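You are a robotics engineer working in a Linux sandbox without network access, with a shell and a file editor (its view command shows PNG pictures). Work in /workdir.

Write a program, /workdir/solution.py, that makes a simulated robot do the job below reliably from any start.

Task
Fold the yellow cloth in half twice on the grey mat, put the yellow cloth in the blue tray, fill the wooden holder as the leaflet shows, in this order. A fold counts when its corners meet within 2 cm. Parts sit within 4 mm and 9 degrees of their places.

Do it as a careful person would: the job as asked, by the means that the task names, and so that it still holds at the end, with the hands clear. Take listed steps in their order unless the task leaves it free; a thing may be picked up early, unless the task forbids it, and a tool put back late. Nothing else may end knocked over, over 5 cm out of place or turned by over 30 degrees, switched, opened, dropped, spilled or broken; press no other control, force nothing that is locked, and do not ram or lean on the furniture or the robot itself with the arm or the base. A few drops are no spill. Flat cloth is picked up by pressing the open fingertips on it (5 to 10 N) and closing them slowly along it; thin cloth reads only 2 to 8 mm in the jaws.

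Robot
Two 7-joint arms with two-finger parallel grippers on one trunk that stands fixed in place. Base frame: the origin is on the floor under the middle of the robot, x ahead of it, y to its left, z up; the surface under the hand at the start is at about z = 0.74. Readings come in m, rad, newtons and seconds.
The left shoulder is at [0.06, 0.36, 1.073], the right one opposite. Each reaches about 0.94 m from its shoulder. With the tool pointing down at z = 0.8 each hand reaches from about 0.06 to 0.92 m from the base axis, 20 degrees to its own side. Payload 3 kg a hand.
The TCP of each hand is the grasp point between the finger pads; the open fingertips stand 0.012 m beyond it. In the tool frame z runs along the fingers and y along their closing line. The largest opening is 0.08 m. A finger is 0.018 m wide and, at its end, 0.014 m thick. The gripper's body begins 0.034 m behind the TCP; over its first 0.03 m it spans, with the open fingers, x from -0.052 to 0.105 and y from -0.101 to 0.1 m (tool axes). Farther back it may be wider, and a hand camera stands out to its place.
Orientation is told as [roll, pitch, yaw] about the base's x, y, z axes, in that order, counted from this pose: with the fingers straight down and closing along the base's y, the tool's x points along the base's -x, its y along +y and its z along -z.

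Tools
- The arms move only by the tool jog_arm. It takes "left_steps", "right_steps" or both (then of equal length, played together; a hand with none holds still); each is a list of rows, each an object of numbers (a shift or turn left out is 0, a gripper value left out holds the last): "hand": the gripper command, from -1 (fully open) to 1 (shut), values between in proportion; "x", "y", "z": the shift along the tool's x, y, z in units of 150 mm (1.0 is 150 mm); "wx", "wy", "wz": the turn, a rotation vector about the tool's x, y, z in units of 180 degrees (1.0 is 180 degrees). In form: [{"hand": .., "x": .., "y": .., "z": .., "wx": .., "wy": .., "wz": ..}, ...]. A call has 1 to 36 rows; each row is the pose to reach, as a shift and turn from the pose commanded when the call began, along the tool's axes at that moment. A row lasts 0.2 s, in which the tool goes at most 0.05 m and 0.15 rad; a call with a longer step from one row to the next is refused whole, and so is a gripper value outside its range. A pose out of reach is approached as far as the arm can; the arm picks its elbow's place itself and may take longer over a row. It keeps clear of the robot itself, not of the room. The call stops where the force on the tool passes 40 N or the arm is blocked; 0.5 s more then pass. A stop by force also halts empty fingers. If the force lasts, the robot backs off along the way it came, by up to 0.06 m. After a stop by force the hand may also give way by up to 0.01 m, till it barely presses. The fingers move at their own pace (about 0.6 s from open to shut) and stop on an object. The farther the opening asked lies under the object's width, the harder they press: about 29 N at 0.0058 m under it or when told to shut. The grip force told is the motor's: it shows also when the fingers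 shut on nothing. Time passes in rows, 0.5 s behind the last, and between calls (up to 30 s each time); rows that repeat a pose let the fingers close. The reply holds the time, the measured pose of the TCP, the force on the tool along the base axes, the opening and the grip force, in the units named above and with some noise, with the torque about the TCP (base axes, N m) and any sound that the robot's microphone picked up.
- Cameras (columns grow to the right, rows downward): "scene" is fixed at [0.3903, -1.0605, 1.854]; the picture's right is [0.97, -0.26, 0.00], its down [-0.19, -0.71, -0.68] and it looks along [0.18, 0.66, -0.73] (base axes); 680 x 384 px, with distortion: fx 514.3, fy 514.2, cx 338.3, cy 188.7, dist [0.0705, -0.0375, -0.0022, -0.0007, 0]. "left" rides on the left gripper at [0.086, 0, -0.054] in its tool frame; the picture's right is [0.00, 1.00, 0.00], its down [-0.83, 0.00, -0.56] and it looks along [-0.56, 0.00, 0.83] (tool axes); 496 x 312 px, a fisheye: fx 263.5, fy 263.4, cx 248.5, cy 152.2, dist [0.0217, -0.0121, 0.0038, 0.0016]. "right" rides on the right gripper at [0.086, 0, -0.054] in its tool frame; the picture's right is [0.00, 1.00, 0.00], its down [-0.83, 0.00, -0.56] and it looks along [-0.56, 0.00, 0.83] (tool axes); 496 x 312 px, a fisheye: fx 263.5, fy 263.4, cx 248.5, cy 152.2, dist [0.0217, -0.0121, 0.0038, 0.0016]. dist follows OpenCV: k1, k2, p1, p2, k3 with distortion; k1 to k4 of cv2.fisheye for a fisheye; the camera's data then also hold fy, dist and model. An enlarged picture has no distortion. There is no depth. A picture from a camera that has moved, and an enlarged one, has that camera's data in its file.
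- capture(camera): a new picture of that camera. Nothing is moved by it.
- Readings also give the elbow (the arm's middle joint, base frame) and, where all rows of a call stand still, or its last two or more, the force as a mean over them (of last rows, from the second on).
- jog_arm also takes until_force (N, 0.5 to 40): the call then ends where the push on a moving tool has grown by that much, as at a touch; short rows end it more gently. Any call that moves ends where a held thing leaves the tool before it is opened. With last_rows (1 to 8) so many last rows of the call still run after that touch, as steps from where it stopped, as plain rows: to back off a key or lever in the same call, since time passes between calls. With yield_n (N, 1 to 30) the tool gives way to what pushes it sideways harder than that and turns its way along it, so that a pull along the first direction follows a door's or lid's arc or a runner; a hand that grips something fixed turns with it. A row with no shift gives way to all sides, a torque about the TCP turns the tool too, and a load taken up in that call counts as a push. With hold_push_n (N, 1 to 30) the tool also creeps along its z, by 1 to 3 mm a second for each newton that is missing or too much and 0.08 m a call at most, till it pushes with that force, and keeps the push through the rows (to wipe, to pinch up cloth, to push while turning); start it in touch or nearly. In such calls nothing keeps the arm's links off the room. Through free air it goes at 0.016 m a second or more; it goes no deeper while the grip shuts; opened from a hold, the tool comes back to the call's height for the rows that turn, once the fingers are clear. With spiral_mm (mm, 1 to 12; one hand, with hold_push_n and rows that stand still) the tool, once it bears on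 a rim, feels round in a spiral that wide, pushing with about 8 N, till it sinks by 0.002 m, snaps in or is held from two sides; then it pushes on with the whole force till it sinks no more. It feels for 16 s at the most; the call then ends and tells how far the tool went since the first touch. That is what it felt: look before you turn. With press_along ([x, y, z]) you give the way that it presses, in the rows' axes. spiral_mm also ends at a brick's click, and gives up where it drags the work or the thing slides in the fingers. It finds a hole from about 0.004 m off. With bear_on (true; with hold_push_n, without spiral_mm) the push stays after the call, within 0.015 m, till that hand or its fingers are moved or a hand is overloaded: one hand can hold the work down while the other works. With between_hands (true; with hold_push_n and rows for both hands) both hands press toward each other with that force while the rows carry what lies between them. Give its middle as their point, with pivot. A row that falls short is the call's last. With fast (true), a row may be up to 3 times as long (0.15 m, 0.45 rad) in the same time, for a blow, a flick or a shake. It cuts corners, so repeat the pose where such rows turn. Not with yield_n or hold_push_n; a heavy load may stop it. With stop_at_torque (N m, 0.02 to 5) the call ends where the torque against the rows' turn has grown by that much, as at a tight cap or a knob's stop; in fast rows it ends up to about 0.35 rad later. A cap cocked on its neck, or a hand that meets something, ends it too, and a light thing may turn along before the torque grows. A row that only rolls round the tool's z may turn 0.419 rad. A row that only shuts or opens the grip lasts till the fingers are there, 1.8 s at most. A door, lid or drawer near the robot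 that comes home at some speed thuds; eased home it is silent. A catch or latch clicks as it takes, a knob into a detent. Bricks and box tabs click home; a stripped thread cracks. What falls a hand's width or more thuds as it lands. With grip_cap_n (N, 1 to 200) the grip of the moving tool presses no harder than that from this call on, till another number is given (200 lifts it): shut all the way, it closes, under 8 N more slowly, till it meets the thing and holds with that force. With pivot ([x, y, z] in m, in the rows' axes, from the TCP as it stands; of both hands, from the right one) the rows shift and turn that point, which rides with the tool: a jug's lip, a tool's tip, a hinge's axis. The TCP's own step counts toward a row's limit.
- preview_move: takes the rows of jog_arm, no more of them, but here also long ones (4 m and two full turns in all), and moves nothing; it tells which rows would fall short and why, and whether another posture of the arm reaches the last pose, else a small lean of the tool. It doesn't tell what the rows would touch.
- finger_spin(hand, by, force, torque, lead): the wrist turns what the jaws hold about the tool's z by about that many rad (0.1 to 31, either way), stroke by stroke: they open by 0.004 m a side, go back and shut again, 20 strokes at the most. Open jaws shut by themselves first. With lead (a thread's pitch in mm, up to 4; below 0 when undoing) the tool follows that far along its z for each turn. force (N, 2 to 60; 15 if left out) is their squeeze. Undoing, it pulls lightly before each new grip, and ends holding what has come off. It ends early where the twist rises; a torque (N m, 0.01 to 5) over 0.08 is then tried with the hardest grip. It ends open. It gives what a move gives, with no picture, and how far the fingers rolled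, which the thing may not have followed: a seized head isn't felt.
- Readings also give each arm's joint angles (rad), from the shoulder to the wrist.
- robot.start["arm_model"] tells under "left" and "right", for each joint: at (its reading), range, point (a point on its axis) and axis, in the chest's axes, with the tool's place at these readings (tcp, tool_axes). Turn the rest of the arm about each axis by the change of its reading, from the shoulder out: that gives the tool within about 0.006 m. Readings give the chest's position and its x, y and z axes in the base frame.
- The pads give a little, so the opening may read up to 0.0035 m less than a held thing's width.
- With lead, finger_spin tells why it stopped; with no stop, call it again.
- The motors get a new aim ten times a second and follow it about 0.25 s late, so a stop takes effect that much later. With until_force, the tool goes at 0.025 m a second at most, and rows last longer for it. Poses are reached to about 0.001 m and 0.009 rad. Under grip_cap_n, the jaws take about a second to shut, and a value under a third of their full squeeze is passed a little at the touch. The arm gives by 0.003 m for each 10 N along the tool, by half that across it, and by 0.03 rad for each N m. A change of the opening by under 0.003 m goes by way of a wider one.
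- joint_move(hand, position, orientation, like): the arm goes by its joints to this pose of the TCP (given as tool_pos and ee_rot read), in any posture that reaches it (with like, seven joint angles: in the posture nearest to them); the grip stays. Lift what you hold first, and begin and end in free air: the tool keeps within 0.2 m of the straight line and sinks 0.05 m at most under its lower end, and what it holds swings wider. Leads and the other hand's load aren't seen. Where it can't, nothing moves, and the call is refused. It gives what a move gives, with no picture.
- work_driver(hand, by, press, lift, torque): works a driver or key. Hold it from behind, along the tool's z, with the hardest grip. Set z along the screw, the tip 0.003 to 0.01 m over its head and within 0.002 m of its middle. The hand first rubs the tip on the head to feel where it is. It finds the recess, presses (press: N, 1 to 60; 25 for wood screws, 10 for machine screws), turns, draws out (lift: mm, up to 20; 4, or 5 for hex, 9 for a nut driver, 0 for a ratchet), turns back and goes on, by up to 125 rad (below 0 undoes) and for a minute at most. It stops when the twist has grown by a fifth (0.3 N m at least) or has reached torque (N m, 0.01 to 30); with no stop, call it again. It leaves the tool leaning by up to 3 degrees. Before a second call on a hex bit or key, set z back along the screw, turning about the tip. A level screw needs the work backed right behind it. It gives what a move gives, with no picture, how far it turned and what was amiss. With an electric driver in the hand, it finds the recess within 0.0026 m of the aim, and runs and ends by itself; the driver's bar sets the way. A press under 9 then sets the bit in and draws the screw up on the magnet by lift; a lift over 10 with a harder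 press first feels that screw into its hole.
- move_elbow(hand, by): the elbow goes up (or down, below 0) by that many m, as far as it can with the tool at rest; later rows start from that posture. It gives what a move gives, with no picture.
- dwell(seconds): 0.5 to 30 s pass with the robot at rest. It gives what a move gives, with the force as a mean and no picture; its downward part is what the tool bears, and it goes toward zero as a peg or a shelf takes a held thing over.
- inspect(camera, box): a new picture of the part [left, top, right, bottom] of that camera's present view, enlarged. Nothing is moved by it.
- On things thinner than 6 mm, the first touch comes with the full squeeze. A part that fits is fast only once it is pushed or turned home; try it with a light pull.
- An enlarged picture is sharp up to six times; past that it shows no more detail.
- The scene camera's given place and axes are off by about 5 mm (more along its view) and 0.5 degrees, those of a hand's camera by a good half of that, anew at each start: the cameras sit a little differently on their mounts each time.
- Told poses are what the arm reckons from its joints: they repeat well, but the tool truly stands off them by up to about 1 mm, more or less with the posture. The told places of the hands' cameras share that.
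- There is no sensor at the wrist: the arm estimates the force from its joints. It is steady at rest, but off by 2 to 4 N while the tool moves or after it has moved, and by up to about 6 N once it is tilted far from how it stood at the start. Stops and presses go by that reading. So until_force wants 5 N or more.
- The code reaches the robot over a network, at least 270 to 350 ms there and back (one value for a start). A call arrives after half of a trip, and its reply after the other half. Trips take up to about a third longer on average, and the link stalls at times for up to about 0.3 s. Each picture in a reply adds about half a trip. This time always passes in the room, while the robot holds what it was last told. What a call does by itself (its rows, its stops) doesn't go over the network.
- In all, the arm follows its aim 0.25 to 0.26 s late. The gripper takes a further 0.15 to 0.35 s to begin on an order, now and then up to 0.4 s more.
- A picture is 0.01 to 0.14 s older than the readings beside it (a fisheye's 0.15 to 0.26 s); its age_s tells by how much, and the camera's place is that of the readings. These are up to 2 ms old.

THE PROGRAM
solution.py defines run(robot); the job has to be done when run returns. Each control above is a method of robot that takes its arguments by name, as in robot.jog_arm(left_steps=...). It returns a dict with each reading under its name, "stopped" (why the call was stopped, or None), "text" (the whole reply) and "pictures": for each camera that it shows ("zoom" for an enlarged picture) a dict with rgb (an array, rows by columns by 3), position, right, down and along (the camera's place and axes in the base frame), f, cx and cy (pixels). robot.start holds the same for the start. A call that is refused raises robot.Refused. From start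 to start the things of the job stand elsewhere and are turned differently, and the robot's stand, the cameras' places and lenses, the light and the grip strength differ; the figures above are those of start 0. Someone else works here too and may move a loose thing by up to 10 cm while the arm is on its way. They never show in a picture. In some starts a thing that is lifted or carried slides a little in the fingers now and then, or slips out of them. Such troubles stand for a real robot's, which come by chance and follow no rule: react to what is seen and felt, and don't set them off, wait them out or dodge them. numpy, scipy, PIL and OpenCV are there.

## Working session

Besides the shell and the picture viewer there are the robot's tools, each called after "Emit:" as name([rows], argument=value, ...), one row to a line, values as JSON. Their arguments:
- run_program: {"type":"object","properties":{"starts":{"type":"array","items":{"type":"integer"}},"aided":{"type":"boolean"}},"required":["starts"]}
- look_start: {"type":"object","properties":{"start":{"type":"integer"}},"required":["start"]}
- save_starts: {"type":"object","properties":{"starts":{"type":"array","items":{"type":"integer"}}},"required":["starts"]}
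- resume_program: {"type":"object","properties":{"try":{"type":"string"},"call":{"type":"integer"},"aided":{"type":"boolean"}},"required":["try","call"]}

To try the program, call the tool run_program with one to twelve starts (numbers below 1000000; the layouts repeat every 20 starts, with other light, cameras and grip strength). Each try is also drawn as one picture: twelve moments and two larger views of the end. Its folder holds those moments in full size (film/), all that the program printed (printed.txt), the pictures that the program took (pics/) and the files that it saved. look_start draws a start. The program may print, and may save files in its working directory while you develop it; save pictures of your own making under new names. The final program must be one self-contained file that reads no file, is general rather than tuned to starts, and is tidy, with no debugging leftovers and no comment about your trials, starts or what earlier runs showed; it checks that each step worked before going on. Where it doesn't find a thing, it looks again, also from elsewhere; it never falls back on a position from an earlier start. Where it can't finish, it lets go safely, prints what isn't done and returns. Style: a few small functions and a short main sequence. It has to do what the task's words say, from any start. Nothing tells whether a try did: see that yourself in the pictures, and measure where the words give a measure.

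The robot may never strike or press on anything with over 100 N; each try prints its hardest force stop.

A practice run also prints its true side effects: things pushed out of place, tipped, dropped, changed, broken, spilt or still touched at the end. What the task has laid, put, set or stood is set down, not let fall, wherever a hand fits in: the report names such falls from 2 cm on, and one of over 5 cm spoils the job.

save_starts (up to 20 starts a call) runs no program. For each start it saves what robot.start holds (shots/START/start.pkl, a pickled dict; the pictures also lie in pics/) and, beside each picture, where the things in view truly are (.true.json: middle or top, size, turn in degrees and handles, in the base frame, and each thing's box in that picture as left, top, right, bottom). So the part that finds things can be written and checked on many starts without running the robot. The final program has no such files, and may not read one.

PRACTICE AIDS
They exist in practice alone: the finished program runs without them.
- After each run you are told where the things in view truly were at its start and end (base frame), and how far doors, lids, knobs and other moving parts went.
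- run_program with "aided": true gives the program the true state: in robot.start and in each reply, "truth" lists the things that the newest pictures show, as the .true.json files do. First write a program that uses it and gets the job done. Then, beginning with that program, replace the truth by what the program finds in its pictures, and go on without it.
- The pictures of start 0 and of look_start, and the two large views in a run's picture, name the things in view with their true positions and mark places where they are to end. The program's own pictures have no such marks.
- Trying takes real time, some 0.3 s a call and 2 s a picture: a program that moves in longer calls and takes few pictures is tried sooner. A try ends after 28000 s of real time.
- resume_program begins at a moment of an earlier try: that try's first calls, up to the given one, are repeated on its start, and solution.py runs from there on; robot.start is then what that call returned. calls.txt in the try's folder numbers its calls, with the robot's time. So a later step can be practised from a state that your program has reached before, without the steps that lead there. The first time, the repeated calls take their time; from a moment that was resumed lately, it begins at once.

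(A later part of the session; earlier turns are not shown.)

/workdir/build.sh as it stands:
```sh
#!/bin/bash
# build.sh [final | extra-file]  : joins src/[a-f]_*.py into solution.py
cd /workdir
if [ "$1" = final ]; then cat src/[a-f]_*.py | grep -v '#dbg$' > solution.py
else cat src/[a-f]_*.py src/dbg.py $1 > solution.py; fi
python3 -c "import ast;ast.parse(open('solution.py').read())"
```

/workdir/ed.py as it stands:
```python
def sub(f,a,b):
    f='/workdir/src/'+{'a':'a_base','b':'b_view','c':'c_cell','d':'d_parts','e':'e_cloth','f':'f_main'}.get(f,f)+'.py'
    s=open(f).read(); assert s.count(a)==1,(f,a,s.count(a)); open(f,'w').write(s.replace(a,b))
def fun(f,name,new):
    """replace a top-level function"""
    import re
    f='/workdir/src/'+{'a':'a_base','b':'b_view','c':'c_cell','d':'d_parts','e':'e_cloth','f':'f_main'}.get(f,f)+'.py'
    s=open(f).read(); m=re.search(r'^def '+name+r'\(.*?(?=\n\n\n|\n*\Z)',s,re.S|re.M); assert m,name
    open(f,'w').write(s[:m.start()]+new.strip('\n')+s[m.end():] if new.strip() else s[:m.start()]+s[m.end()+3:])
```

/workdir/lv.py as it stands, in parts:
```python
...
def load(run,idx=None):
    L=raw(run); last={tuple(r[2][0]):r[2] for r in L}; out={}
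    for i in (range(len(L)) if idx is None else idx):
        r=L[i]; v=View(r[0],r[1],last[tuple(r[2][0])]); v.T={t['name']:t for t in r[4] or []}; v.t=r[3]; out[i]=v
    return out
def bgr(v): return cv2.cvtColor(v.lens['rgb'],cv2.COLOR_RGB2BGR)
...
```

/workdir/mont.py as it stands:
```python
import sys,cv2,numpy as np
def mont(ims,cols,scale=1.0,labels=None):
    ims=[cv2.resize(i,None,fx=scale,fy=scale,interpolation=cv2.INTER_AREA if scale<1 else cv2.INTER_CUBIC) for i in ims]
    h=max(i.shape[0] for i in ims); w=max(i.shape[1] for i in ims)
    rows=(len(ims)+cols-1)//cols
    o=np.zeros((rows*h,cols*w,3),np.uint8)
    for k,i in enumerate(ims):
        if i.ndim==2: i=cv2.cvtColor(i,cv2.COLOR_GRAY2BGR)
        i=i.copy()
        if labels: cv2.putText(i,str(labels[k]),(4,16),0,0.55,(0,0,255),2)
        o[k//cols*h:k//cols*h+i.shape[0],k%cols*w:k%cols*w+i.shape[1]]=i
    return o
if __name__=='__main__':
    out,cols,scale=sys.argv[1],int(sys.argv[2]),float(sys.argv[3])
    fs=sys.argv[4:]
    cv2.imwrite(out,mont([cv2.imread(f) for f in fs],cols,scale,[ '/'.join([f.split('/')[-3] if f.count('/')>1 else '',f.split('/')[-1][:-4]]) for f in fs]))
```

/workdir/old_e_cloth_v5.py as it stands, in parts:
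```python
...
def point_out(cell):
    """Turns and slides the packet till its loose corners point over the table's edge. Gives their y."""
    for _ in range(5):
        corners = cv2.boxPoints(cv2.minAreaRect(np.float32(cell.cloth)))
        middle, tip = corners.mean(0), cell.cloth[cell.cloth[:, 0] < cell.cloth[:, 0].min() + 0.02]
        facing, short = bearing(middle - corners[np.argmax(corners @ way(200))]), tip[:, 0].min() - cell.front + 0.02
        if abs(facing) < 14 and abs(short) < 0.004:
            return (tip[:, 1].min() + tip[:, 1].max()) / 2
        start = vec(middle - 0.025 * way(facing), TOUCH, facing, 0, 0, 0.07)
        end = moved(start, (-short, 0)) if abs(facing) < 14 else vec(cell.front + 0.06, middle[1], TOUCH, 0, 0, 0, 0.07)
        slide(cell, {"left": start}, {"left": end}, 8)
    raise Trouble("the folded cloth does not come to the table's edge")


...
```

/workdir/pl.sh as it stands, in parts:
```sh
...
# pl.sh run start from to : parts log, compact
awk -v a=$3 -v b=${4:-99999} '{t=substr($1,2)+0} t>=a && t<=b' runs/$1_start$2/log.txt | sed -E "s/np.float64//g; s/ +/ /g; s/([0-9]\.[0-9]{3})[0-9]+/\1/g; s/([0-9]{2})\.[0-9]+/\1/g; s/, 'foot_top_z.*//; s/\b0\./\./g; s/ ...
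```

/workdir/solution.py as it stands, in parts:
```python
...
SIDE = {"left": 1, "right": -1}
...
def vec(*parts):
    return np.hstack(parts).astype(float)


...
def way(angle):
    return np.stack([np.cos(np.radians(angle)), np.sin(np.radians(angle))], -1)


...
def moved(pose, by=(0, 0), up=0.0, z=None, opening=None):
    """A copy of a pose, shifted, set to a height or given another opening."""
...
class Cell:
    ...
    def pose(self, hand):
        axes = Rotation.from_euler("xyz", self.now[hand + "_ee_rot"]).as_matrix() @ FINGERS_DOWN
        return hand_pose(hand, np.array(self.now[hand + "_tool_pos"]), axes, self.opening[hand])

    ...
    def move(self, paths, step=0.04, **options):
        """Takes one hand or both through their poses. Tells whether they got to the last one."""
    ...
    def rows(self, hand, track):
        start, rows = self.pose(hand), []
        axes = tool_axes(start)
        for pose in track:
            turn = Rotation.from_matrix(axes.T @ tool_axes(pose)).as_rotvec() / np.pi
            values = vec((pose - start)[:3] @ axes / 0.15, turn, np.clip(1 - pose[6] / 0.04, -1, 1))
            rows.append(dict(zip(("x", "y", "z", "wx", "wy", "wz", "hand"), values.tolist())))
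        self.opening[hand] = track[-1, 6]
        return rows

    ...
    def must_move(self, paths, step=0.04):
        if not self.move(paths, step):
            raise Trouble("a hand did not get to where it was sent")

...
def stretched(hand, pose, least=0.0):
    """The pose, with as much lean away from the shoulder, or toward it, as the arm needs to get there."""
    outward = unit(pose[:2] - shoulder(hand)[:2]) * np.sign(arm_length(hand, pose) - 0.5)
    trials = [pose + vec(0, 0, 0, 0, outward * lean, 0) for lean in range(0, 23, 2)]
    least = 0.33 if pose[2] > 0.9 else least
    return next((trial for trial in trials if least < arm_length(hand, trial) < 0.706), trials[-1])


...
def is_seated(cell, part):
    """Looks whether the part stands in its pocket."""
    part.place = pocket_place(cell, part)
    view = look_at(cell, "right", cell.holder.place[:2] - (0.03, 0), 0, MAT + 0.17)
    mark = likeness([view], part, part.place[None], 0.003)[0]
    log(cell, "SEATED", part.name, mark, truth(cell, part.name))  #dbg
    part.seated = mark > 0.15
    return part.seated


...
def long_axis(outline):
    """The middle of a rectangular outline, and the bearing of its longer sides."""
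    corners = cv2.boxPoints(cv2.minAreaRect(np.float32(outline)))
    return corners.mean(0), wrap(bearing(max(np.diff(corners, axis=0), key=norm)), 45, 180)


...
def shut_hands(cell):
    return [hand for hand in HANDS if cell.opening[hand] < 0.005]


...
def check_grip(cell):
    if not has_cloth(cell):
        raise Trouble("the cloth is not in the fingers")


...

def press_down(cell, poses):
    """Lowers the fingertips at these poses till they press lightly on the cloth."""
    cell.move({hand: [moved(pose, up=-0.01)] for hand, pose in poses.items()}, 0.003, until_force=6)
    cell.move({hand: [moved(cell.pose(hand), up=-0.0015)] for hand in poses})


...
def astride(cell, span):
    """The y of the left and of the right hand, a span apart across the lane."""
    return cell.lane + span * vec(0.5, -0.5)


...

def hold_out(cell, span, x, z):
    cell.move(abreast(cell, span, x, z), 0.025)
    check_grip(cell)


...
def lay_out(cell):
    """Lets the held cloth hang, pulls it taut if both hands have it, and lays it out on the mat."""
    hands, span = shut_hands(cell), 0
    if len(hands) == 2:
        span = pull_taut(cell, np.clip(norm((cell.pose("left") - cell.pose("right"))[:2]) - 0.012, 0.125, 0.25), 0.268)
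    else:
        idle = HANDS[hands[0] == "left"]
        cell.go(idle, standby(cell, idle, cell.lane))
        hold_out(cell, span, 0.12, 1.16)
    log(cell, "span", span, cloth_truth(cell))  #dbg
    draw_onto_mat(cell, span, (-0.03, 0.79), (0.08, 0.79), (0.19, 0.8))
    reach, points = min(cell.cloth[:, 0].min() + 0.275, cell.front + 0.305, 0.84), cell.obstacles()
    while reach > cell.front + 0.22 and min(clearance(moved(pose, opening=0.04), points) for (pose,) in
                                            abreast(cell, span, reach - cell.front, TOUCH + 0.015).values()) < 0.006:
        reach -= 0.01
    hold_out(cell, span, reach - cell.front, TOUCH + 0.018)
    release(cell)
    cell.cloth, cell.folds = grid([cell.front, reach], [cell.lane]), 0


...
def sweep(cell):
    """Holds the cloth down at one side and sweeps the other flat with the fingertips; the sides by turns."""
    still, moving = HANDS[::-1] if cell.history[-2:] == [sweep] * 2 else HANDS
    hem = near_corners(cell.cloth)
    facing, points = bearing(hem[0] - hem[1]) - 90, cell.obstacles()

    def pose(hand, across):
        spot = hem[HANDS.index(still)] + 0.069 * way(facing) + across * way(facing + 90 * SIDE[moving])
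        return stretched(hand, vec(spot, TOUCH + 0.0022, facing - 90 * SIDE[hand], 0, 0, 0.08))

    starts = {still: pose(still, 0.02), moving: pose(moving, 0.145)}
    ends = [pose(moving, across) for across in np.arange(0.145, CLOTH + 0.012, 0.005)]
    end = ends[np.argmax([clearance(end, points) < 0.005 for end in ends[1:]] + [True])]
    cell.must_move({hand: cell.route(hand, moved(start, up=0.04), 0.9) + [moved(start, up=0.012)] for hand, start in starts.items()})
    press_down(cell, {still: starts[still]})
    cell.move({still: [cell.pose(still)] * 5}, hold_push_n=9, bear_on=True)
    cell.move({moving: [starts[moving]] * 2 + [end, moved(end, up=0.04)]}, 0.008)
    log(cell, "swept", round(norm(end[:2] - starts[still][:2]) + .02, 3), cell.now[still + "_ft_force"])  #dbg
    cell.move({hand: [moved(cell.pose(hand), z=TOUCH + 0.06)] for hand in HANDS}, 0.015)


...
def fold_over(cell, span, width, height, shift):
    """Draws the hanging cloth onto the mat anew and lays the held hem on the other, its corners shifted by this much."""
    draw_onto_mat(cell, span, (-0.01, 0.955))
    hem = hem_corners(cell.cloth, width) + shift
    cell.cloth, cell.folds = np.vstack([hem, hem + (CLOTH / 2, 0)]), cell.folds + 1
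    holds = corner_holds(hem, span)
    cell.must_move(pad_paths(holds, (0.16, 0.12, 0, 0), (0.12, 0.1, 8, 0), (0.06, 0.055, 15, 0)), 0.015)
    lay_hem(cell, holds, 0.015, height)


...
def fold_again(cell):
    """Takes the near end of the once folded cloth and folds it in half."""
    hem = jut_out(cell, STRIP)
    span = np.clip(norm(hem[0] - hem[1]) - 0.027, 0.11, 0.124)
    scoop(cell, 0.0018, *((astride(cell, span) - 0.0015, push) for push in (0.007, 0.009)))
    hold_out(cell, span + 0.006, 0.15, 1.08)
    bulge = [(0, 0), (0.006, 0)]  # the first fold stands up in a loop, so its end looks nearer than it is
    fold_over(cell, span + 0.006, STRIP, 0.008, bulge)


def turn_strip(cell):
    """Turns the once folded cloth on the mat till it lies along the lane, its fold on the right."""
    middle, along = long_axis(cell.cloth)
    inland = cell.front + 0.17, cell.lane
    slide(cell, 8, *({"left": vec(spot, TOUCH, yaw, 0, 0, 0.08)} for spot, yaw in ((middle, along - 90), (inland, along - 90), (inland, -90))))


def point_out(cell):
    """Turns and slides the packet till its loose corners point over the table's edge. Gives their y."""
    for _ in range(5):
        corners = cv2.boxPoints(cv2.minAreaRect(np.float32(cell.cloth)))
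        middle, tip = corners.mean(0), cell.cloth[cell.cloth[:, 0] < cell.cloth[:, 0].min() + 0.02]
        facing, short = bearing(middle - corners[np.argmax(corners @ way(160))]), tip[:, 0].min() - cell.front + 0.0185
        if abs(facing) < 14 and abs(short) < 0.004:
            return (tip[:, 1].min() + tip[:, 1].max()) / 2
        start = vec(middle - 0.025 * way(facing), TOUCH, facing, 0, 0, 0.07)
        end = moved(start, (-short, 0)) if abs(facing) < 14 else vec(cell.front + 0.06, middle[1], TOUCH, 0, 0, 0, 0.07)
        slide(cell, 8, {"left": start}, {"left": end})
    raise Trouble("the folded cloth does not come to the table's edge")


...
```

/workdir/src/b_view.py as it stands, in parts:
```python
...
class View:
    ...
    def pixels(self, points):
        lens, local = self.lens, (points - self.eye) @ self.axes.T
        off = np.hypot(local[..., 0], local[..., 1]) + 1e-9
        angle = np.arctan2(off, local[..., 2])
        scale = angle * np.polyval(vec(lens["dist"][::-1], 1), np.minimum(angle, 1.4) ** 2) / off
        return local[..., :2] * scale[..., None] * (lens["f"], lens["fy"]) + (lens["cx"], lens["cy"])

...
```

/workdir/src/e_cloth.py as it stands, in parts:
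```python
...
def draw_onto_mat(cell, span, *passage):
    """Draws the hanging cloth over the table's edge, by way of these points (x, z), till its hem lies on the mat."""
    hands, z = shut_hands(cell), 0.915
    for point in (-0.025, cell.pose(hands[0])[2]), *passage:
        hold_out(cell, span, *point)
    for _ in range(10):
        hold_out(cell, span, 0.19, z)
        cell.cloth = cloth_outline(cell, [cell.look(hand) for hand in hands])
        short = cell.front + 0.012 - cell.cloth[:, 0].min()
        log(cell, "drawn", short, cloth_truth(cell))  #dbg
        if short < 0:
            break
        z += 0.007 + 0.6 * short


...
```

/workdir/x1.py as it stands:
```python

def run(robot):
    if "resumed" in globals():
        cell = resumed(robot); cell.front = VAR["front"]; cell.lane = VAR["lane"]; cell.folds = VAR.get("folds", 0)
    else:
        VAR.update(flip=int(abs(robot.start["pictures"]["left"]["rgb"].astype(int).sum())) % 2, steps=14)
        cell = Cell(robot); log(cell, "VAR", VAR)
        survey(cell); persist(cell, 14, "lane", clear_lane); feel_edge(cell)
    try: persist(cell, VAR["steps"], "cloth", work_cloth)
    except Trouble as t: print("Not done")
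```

View /workdir/v/a.png

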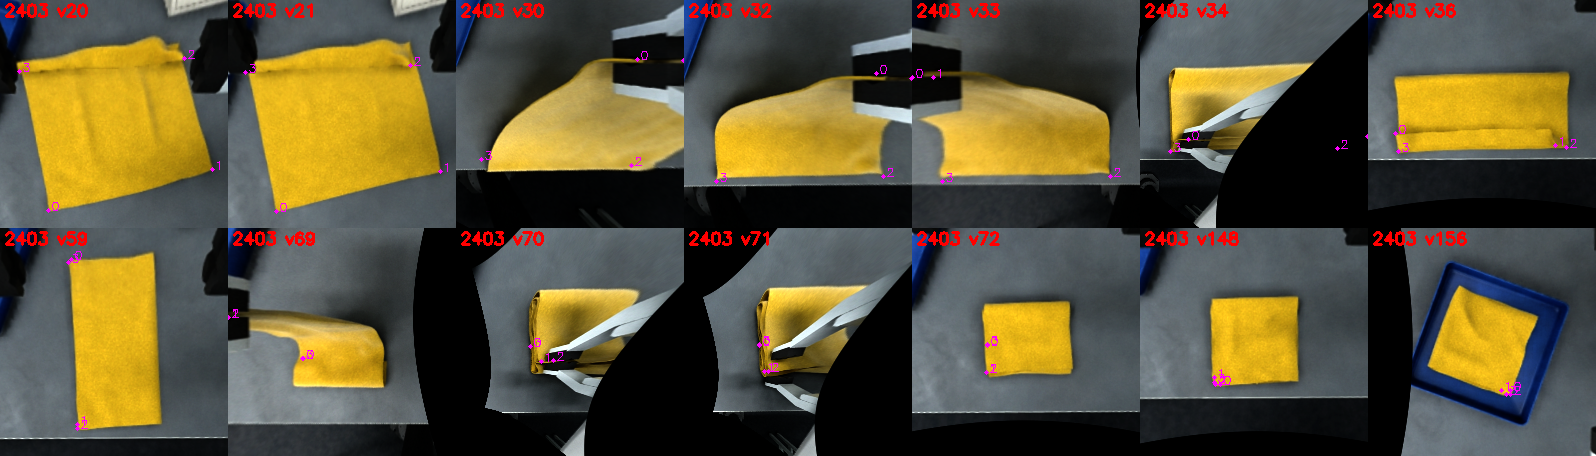

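```bash
cd /workdir && grep -h STOP runs/051_start2403/log.txt | cut -c1-130; grep -h "SEATED" runs/051_*/log.txt runs/042_*/log.txt | awk '{n=$4; for(i=5;i<=7;i++) if ($i+0>0) {printf "%s %.2f\n", n, $i; break}}' | sort | awk '{a[$1]=a[$1]" "$2} END{for(k in a) print k, a[k]}'; grep -h SPIRAL runs/051_*/log.txt | cut -c1-110; grep -h -B3 SPIRAL runs/051_*/log.txt | grep "over rim\|in hand" | cut -c1-170; awk '$1>288 && $1<305' runs/051_start2403/joints.txt | sed -E 's/\[[^]]*,[^]]*,[^]]*,[^]]*,[^]]*\]//g' | cut -c1-160; cat > t42.py <<'EOF'
from lv import *
ims=[];lab=[]
for a in sys.argv[1:]:
    run,idx=a.split(':')
    for i,v in load(run.replace('/','_start'),[int(k) for k in idx.split(',')]).items():
        c=v.pixels(v.tcp[None])[0].astype(int); im=bgr(v)[max(c[1]-70,0):c[1]+50,c[0]-80:c[0]+80]; ims.append(cv2.resize(im,(400,300),interpolation=cv2.INTER_CUBIC)); lab.append(f'{run} v{i}')
cv2.imwrite('v/a.png',mont(ims,4,1,lab))
EOF
python3 t42.py 051/2403:34,35 051/2400:31,32
```

```text
[587 v74] STOP stopped in row 1 (right hand): the held thing left the tool; the commanded pose is now the {} [([-0.707, 0.62, 1.27
[648 v78] STOP stopped in row 6 (right hand): the arm was blocked (forearm on the other arm); the command {} [([-0.572, 0.449, 1.0
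[649 v78] STOP stopped in row 1 (left hand): the arm was blocked (forearm on the other arm); the commande {} [([-0.494, -0.012, 0.
[712 v84] STOP stopped in row 1 (left hand): the held thing left the tool; the commanded pose is now the  {} [([-0.262, 0.307, 0.6
[1457 v176] STOP stopped in row 3 (right hand): it sank and bears again, or is held from two sides; the com {'hold_push_n': 7, 'sp
oil  0.36 0.36 0.37 0.37 0.37 0.37 0.38 0.38 0.38 0.38 0.38 0.38 0.38 0.39 0.39 0.39 0.39 0.39 0.40 0.40 0.40 0.40 0.41 0.43
finger  0.34 0.43 0.44 0.45 0.51 0.53 0.53 0.53 0.53 0.53 0.53 0.54 0.54 0.54 0.54 0.54 0.54 0.54 0.54 0.54 0.55 0.55 0.55 0.55
cleaner  0.25 0.25 0.28 0.28 0.28 0.28 0.30 0.31 0.31 0.31 0.32 0.33 0.33 0.33 0.34 0.35 0.36 0.37 0.37 0.37 0.38 0.40 0.40 0.44
deburring  0.53 0.57 0.58 0.59 0.60 0.60 0.61 0.62 0.62 0.62 0.63 0.63 0.63 0.63 0.63 0.63 0.63 0.63 0.64 0.64 0.65 0.65 0.65 0.66
dusting  0.14 0.22 0.24 0.24 0.24 0.25 0.25 0.26 0.26 0.26 0.27 0.27 0.27 0.28 0.28 0.28 0.28 0.29 0.29 0.29 0.31 0.31 0.32 0.33
[1457 v176] SPIRAL [ 0.0014 -0.0019 -0.0005 -0.1304  0.1718 -0.0854  0.    ] stopped in row 3 (right hand): it
[644 v84] SPIRAL [ 0.0017 -0.0019  0.      0.8789 -0.0706  0.8619  0.    ] stopped in row 3 (right hand): it s
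[534 v75] SPIRAL [ 0.0014  0.0012  0.     -0.1083 -0.4598  0.2842  0.    ] stopped in row 3 (right hand): it s
[584 v79] SPIRAL [-0.0041  0.0003 -0.001   0.1754  0.3316 -0.5744  0.    ] None h: [-0.0051, -0.0005, -0.001] 
[634 v87] SPIRAL [ 0.0008  0.001   0.0003 -0.0641  0.1178  0.2417  0.    ] stopped in row 3 (right hand): it s
[596 v80] SPIRAL [ 0.0016 -0.0006  0.0001 -0.11   -0.1712 -0.0239  0.    ] stopped in row 3 (right hand): it s
[734 v86] SPIRAL [-0.0005 -0.0007  0.0076  4.2436  1.5077 -0.3395  0.    ] None h: [-0.0007, -0.0005, -0.0001]
[632 v82] SPIRAL [ 0.0022  0.0022 -0.0001 -0.186   0.2381  0.7368  0.    ] stopped in row 3 (right hand): it s
[1449 v176] over rim [-0.0001  0.0005  0.0001 -0.2845 -0.2277  0.0537  0.    ] [0.0008 0.0008 0.0265]
[632 v84] over rim [ 0.      0.0002 -0.0002 -0.1345 -0.0576 -0.254   0.    ] [-0.0004 -0.0004  0.0255]
[527 v75] over rim [ 0.      0.0001  0.0004  0.1221  0.001  -0.1146  0.    ] [-0.0001 -0.0004  0.0265]
[563 v79] over rim [-0.0005  0.0002 -0.0004 -0.3531 -0.2676  0.0285  0.    ] [-0.0021 -0.0022  0.026 ]
[627 v87] over rim [ 0.0001 -0.0004  0.0011 -0.0104  0.0573 -0.0049  0.    ] [ 0.0009 -0.0004  0.0265]
[590 v80] over rim [ 0.0004  0.0003 -0.0005  0.0437 -0.4002 -0.1629  0.    ] [-0.0007  0.0002  0.0255]
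[711 v86] in hand [-0.0003  0.0109 -3.5883] 0.08 0.24 width 0.0477 true [ 0.0006  0.0013 -0.0084] 1
[624 v82] over rim [-0.0002 -0.0005 -0.0003  0.0561 -0.0082  0.0083  0.    ] [-0.0015 -0.0016  0.026 ]
292.3 295.1 [] l [0.557, 0.2248, 0.7622]  [3.2, -5.6, 2.6] r [0.565, -0.0485, 0.7632]  [0.0, 6.3, 0.5] 
295.1 297.8 [] l [0.5473, 0.2272, 0.7584]  [3.0, 1.7, 1.6] r [0.5566, -0.0521, 0.7586]  [0.4, 0.5, 0.4] 
297.8 299.9 [] l [0.5391, 0.2241, 0.7612]  [3.1, 1.7, -0.4] r [0.5464, -0.0497, 0.7611]  [-0.4, -1.1, -1.8] 
299.9 302.0 ['until_force'] l [0.5391, 0.2248, 0.7554]  [1.4, 1.2, 2.0] r [0.5476, -0.0482, 0.7563]  [-1.2, -0.2, 1.2] stopped in row 6 (right hand): the force 
302.0 303.6 [] l [0.5387, 0.2249, 0.8112]  [1.8, 0.9, -0.2] r [0.5458, -0.0504, 0.8109]  [-0.6, -0.4, -1.6] 
303.6 308.6 [] l [0.6162, 0.0863, 1.0196]  [1.8, 1.4, 0.6] r [0.6094, -0.2122, 1.0206]  [-1.9, 0.4, -0.1] 
```

View /workdir/v/a.png

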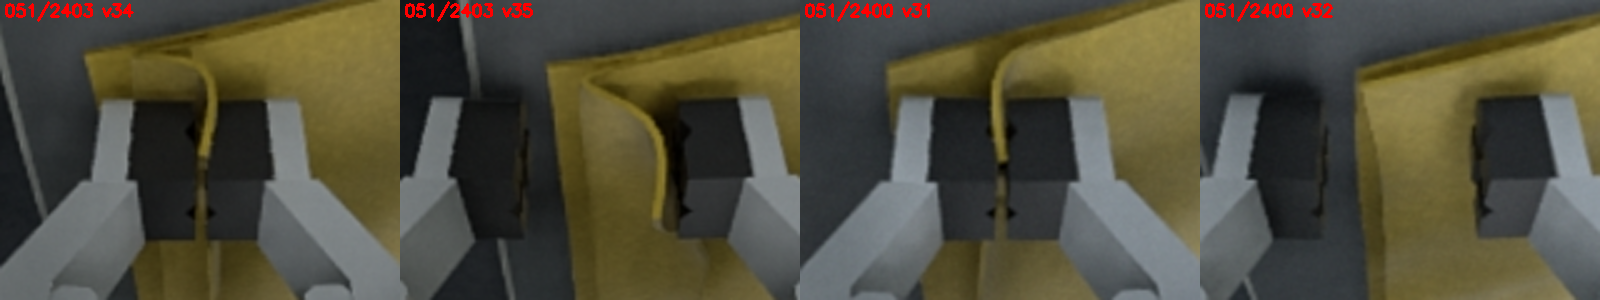

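```bash
cd /workdir && ./build.sh final && cp solution.py final_051.py; cat > p.py <<'EOF'
from ed import *
sub('e','key=norm)), 45, 180)','key=norm)), -45, 180)')
sub('e','its fold on the right','its fold on the left')
sub('e','astride(cell, span) - 0.0015','astride(cell, span) + 0.0015')
sub('e','bulge = [(0, 0), (0.006, 0)]','bulge = [(0.006, 0), (0, 0)]')
sub('e','corners @ way(160)','corners @ way(200)')
sub('e','(0.16, 0.12, 0, 0), (0.12, 0.1, 8, 0), (0.06, 0.055, 15, 0)','(0.165, 0.12, 0, 0), (0.12, 0.09, 8, 0), (0.06, 0.044, 15, 0)')
sub('e','''def press_down(cell, poses):
    """Lowers the fingertips at these poses till they press lightly on the cloth."""''','''def press_down(cell, poses, depth=0.0015):
    """Lowers the fingertips at these poses till they touch the cloth, and then a little more."""''')
sub('e','moved(cell.pose(hand), up=-0.0015)','moved(cell.pose(hand), up=-depth)')
sub('e','''    press_down(cell, {still: starts[still]})
    cell.move({still: [cell.pose(still)] * 5}, hold_push_n=9, bear_on=True)
''','''    press_down(cell, {still: starts[still]}, 0.0037)
''')
fun('e','abreast','''
def abreast(cell, span, x, z, lean=5):
    """Poses of the shut hands, a span apart across the lane, at a distance from the table's edge and a height."""
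    return {hand: stretched(hand, vec(cell.front + x, cell.lane + SIDE[hand] * span / 2, z, -90 * SIDE[hand], 0, -lean * SIDE[hand], 0))
            for hand in shut_hands(cell)}
''')
fun('e','hold_out','''
def hold_out(cell, *where):
    """Brings the hands that hold the cloth abreast, with the wrists farther apart if the arms would meet."""
    if not cell.move({hand: [pose] for hand, pose in abreast(cell, *where).items()}, 0.025):
        check_grip(cell)
        cell.must_move({hand: [vec(cell.pose(hand)[:5], pose[5:]), pose] for hand, pose in abreast(cell, *where, 12).items()}, 0.025)
    check_grip(cell)
''')
sub('e','for (pose,) in\n                                            abreast','for pose in\n                                            abreast')
sub('d','part.seated = mark > 0.15','part.seated = mark > 0.1')
EOF
PYTHONPATH=. python3 p.py; grep -h "SHORT" -B1 runs/04[2-9]_*/log.txt runs/05*/log.txt | grep LAG | sed -E 's/np.float64//g; s/ +/ /g' | cut -c1-330 | sed -E 's/out of reach, approached as far as the arm can//' | tail -22
```

```text
[168 v21] LAG [[0.011, 0.001, -0.022, 0.105, 1.645, 0.86]] ['right hand : row 12 (row 12: the arm is stretched; short by 0.025 m and 0.035 rad)'] {'right': array([ 0.8347, 0.055 , 0.77 , 90. , 19.393 , 15.3881, 0. ])} [[0.387, 1.477, 0.318, 0.515, -0.271, 0.778, -1.058]]
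[284 v29] LAG [[0.04, 0.02, -0.096, -22.28, 1.011, -0.297], [0.007, 0.042, -0.094, -7.761, 0.96, 0.465]] ['left hand : row 20 (row 20: the arm is stretched; short by 0.005 m and 0.035 rad)'] {'left': array([ 0.8567, 0.185 , 0.822 , -147.8043, -5.9236, -3.7297, 0.08 ]), 'right': array
[300 v30] LAG [[0.036, 0.029, -0.102, -29.813, 1.787, -0.643], [0.008, 0.056, -0.099, -10.365, 0.962, 0.832]] ['left hand : row 19 (row 19: the arm is stretched; short by 0.007 m and 0.052 rad)'] {'left': array([ 0.8492, 0.1865, 0.822 , -146.8215, -5.8588, -3.8307, 0.08 ]), 'right': 
[460 v47] LAG [[-0.0, 0.001, -0.078, 0.105, 0.053, 0.125], [0.006, 0.005, -0.082, 1.672, -0.19, 0.062]] ['right hand : row 9 (row 9: the arm is stretched; short by 0.009 m and 0.017 rad)'] {'left': array([ 0.6452, 0.062 , 0.822 , -43.218 , 5.1013, -4.7934, 0.08 ]), 'right': array([ 0
[475 v48] LAG [[0.022, 0.019, -0.091, -16.896, 1.284, -0.684], [0.004, 0.029, -0.088, -5.07, 0.855, 0.653]] ['left hand : row 20 (row 20: the arm is stretched; short by 0.007 m and 0.052 rad)'] {'left': array([ 0.8477, 0.215 , 0.822 , -142.125 , -5.5255, -4.2976, 0.08 ]), 'right': ar
[270 v33] LAG [[0.078, -0.138, 0.187, 89.897, -15.172, -0.115], [0.111, -0.161, 0.173, -0.699, -0.399, -0.177]] ['left hand : row 1 (row 1: joint 5, 6 at its end (1 is at the shoulder); short by 0.013 m and 0.0 rad)'] {'left': array([ 0.5141, 0.0873, 1.02 , 0. , -15. , 0. , 0.08 ]), 
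[399 v51] LAG [[0.04, 0.001, -0.081, 0.092, 4.052, 1.999]] ['right hand : row 4 (row 4: the arm is stretched; short by 0.022 m and 0.017 rad)'] {'right': array([ 0.84 , 0.1 , 0.77 , 90. , 18.95 , 16.1757, 0. ])} [[0.468, 1.412, 0.279, 0.456, -0.215, 0.939, -1.009]]
[614 v71] LAG [[-0.014, -0.013, -0.043, -0.121, -1.854, -0.669], [0.01, 0.002, -0.04, -0.123, 1.149, -0.223]] ['left hand : row 1 (row 1: the arm would meet the other arm; short by 0.005 m and 0.0 rad)'] {'left': array([ 0.8288, 0.1474, 0.772 , -144.211 , 3.0265, -7.6049, 0.044 ]), '
[548 v75] LAG [[-0.001, 0.0, -0.002, 0.101, 0.123, -0.0], [0.005, 0.001, -0.013, -0.29, 0.907, 0.37]] ['right hand : row 8 (row 8: the arm is stretched; short by 0.013 m and 0.017 rad)'] {'left': array([ 0.84 , 0.165 , 0.77 , -90. , 3.8806, -5.9701, 0. ]), 'right': array([ 0.84 , 0.0
[711 v90] LAG [[-0.001, -0.001, -0.001, 0.06, -0.28, 0.135], [0.008, 0.003, -0.01, 0.141, 1.272, 0.691]] ['right hand : row 7 (row 7: the arm is stretched; short by 0.013 m and 0.017 rad)'] {'left': array([ 0.84 , 0.1625, 0.77 , -90. , 5.8164, -6.4728, 0. ]), 'right': array([ 0.84 , 
[485 v50] LAG [[0.0, 0.001, -0.019, 0.055, 0.171, -0.017], [0.0, -0.001, -0.0, 0.021, -0.057, 0.006]] ['right hand : row 19 (row 19: the arm would meet the other arm; short by 0.02 m and 0.0 rad)'] {'right': array([ 0.4882, -0.0238, 0.7662, 84.4515, 0. , 0. , 0.08 ]), 'left': array([
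[535 v67] LAG [[0.058, 0.002, 0.122, 0.171, -10.011, -2.206], [0.053, -0.001, 0.111, -0.178, -8.978, 1.98]] ['left hand : row 9 (row 9: the arm would meet the other arm; short by 0.014 m and 0.017 rad)'] {'left': array([ 0.68 , 0.156, 1.08 , -90. , 0. , -5. , 0. ]), 'right': array([ 
[667 v80] LAG [[-0.003, -0.013, 0.002, -0.731, -0.305, -0.848], [-0.004, 0.011, 0.002, 0.537, -0.169, 0.71]] [] {'left': array([ 0.8337, 0.1559, 0.8094, -90.3384, 3.4448, -6.2122, 0.04 ]), 'right': array([ 0.833 , 0.0323, 0.8092, 90.5425, 19.5399, 14.8613, 0.04 ])} [[-0.014, 1.194, 0.447, 0.953, -0.398, 0.986, -1.206], [0.33, 1.
[735 v86] LAG [[0.02, 0.001, -0.031, -0.052, 3.291, 1.738]] ['right hand : row 7 (row 7: the arm is stretched; short by 0.013 m and 0.017 rad)'] {'right': array([ 0.8185, 0.095 , 0.77 , 90. , 18.8662, 16.3166, 0. ])} [[0.461, 1.471, 0.271, 0.48, -0.209, 0.841, -1.021]]
```

```bash
cd /workdir && cat > p.py <<'EOF'
from ed import *
sub('e','cell.must_move({hand: [vec(cell.pose(hand)[:5], pose[5:]), pose]','cell.move({hand: [vec(cell.pose(hand)[:5], pose[5:]), pose]')
sub('e','for point in (-0.025, cell.pose(hands[0])[2]), *passage:','for point in (-0.025, max(cell.pose(hands[0])[2], 1.08)), *passage:')
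EOF
PYTHONPATH=. python3 p.py; sed -i 's/steps=14/steps=9/' x1.py; ./build.sh x1.py
```

```text
(no output)
```

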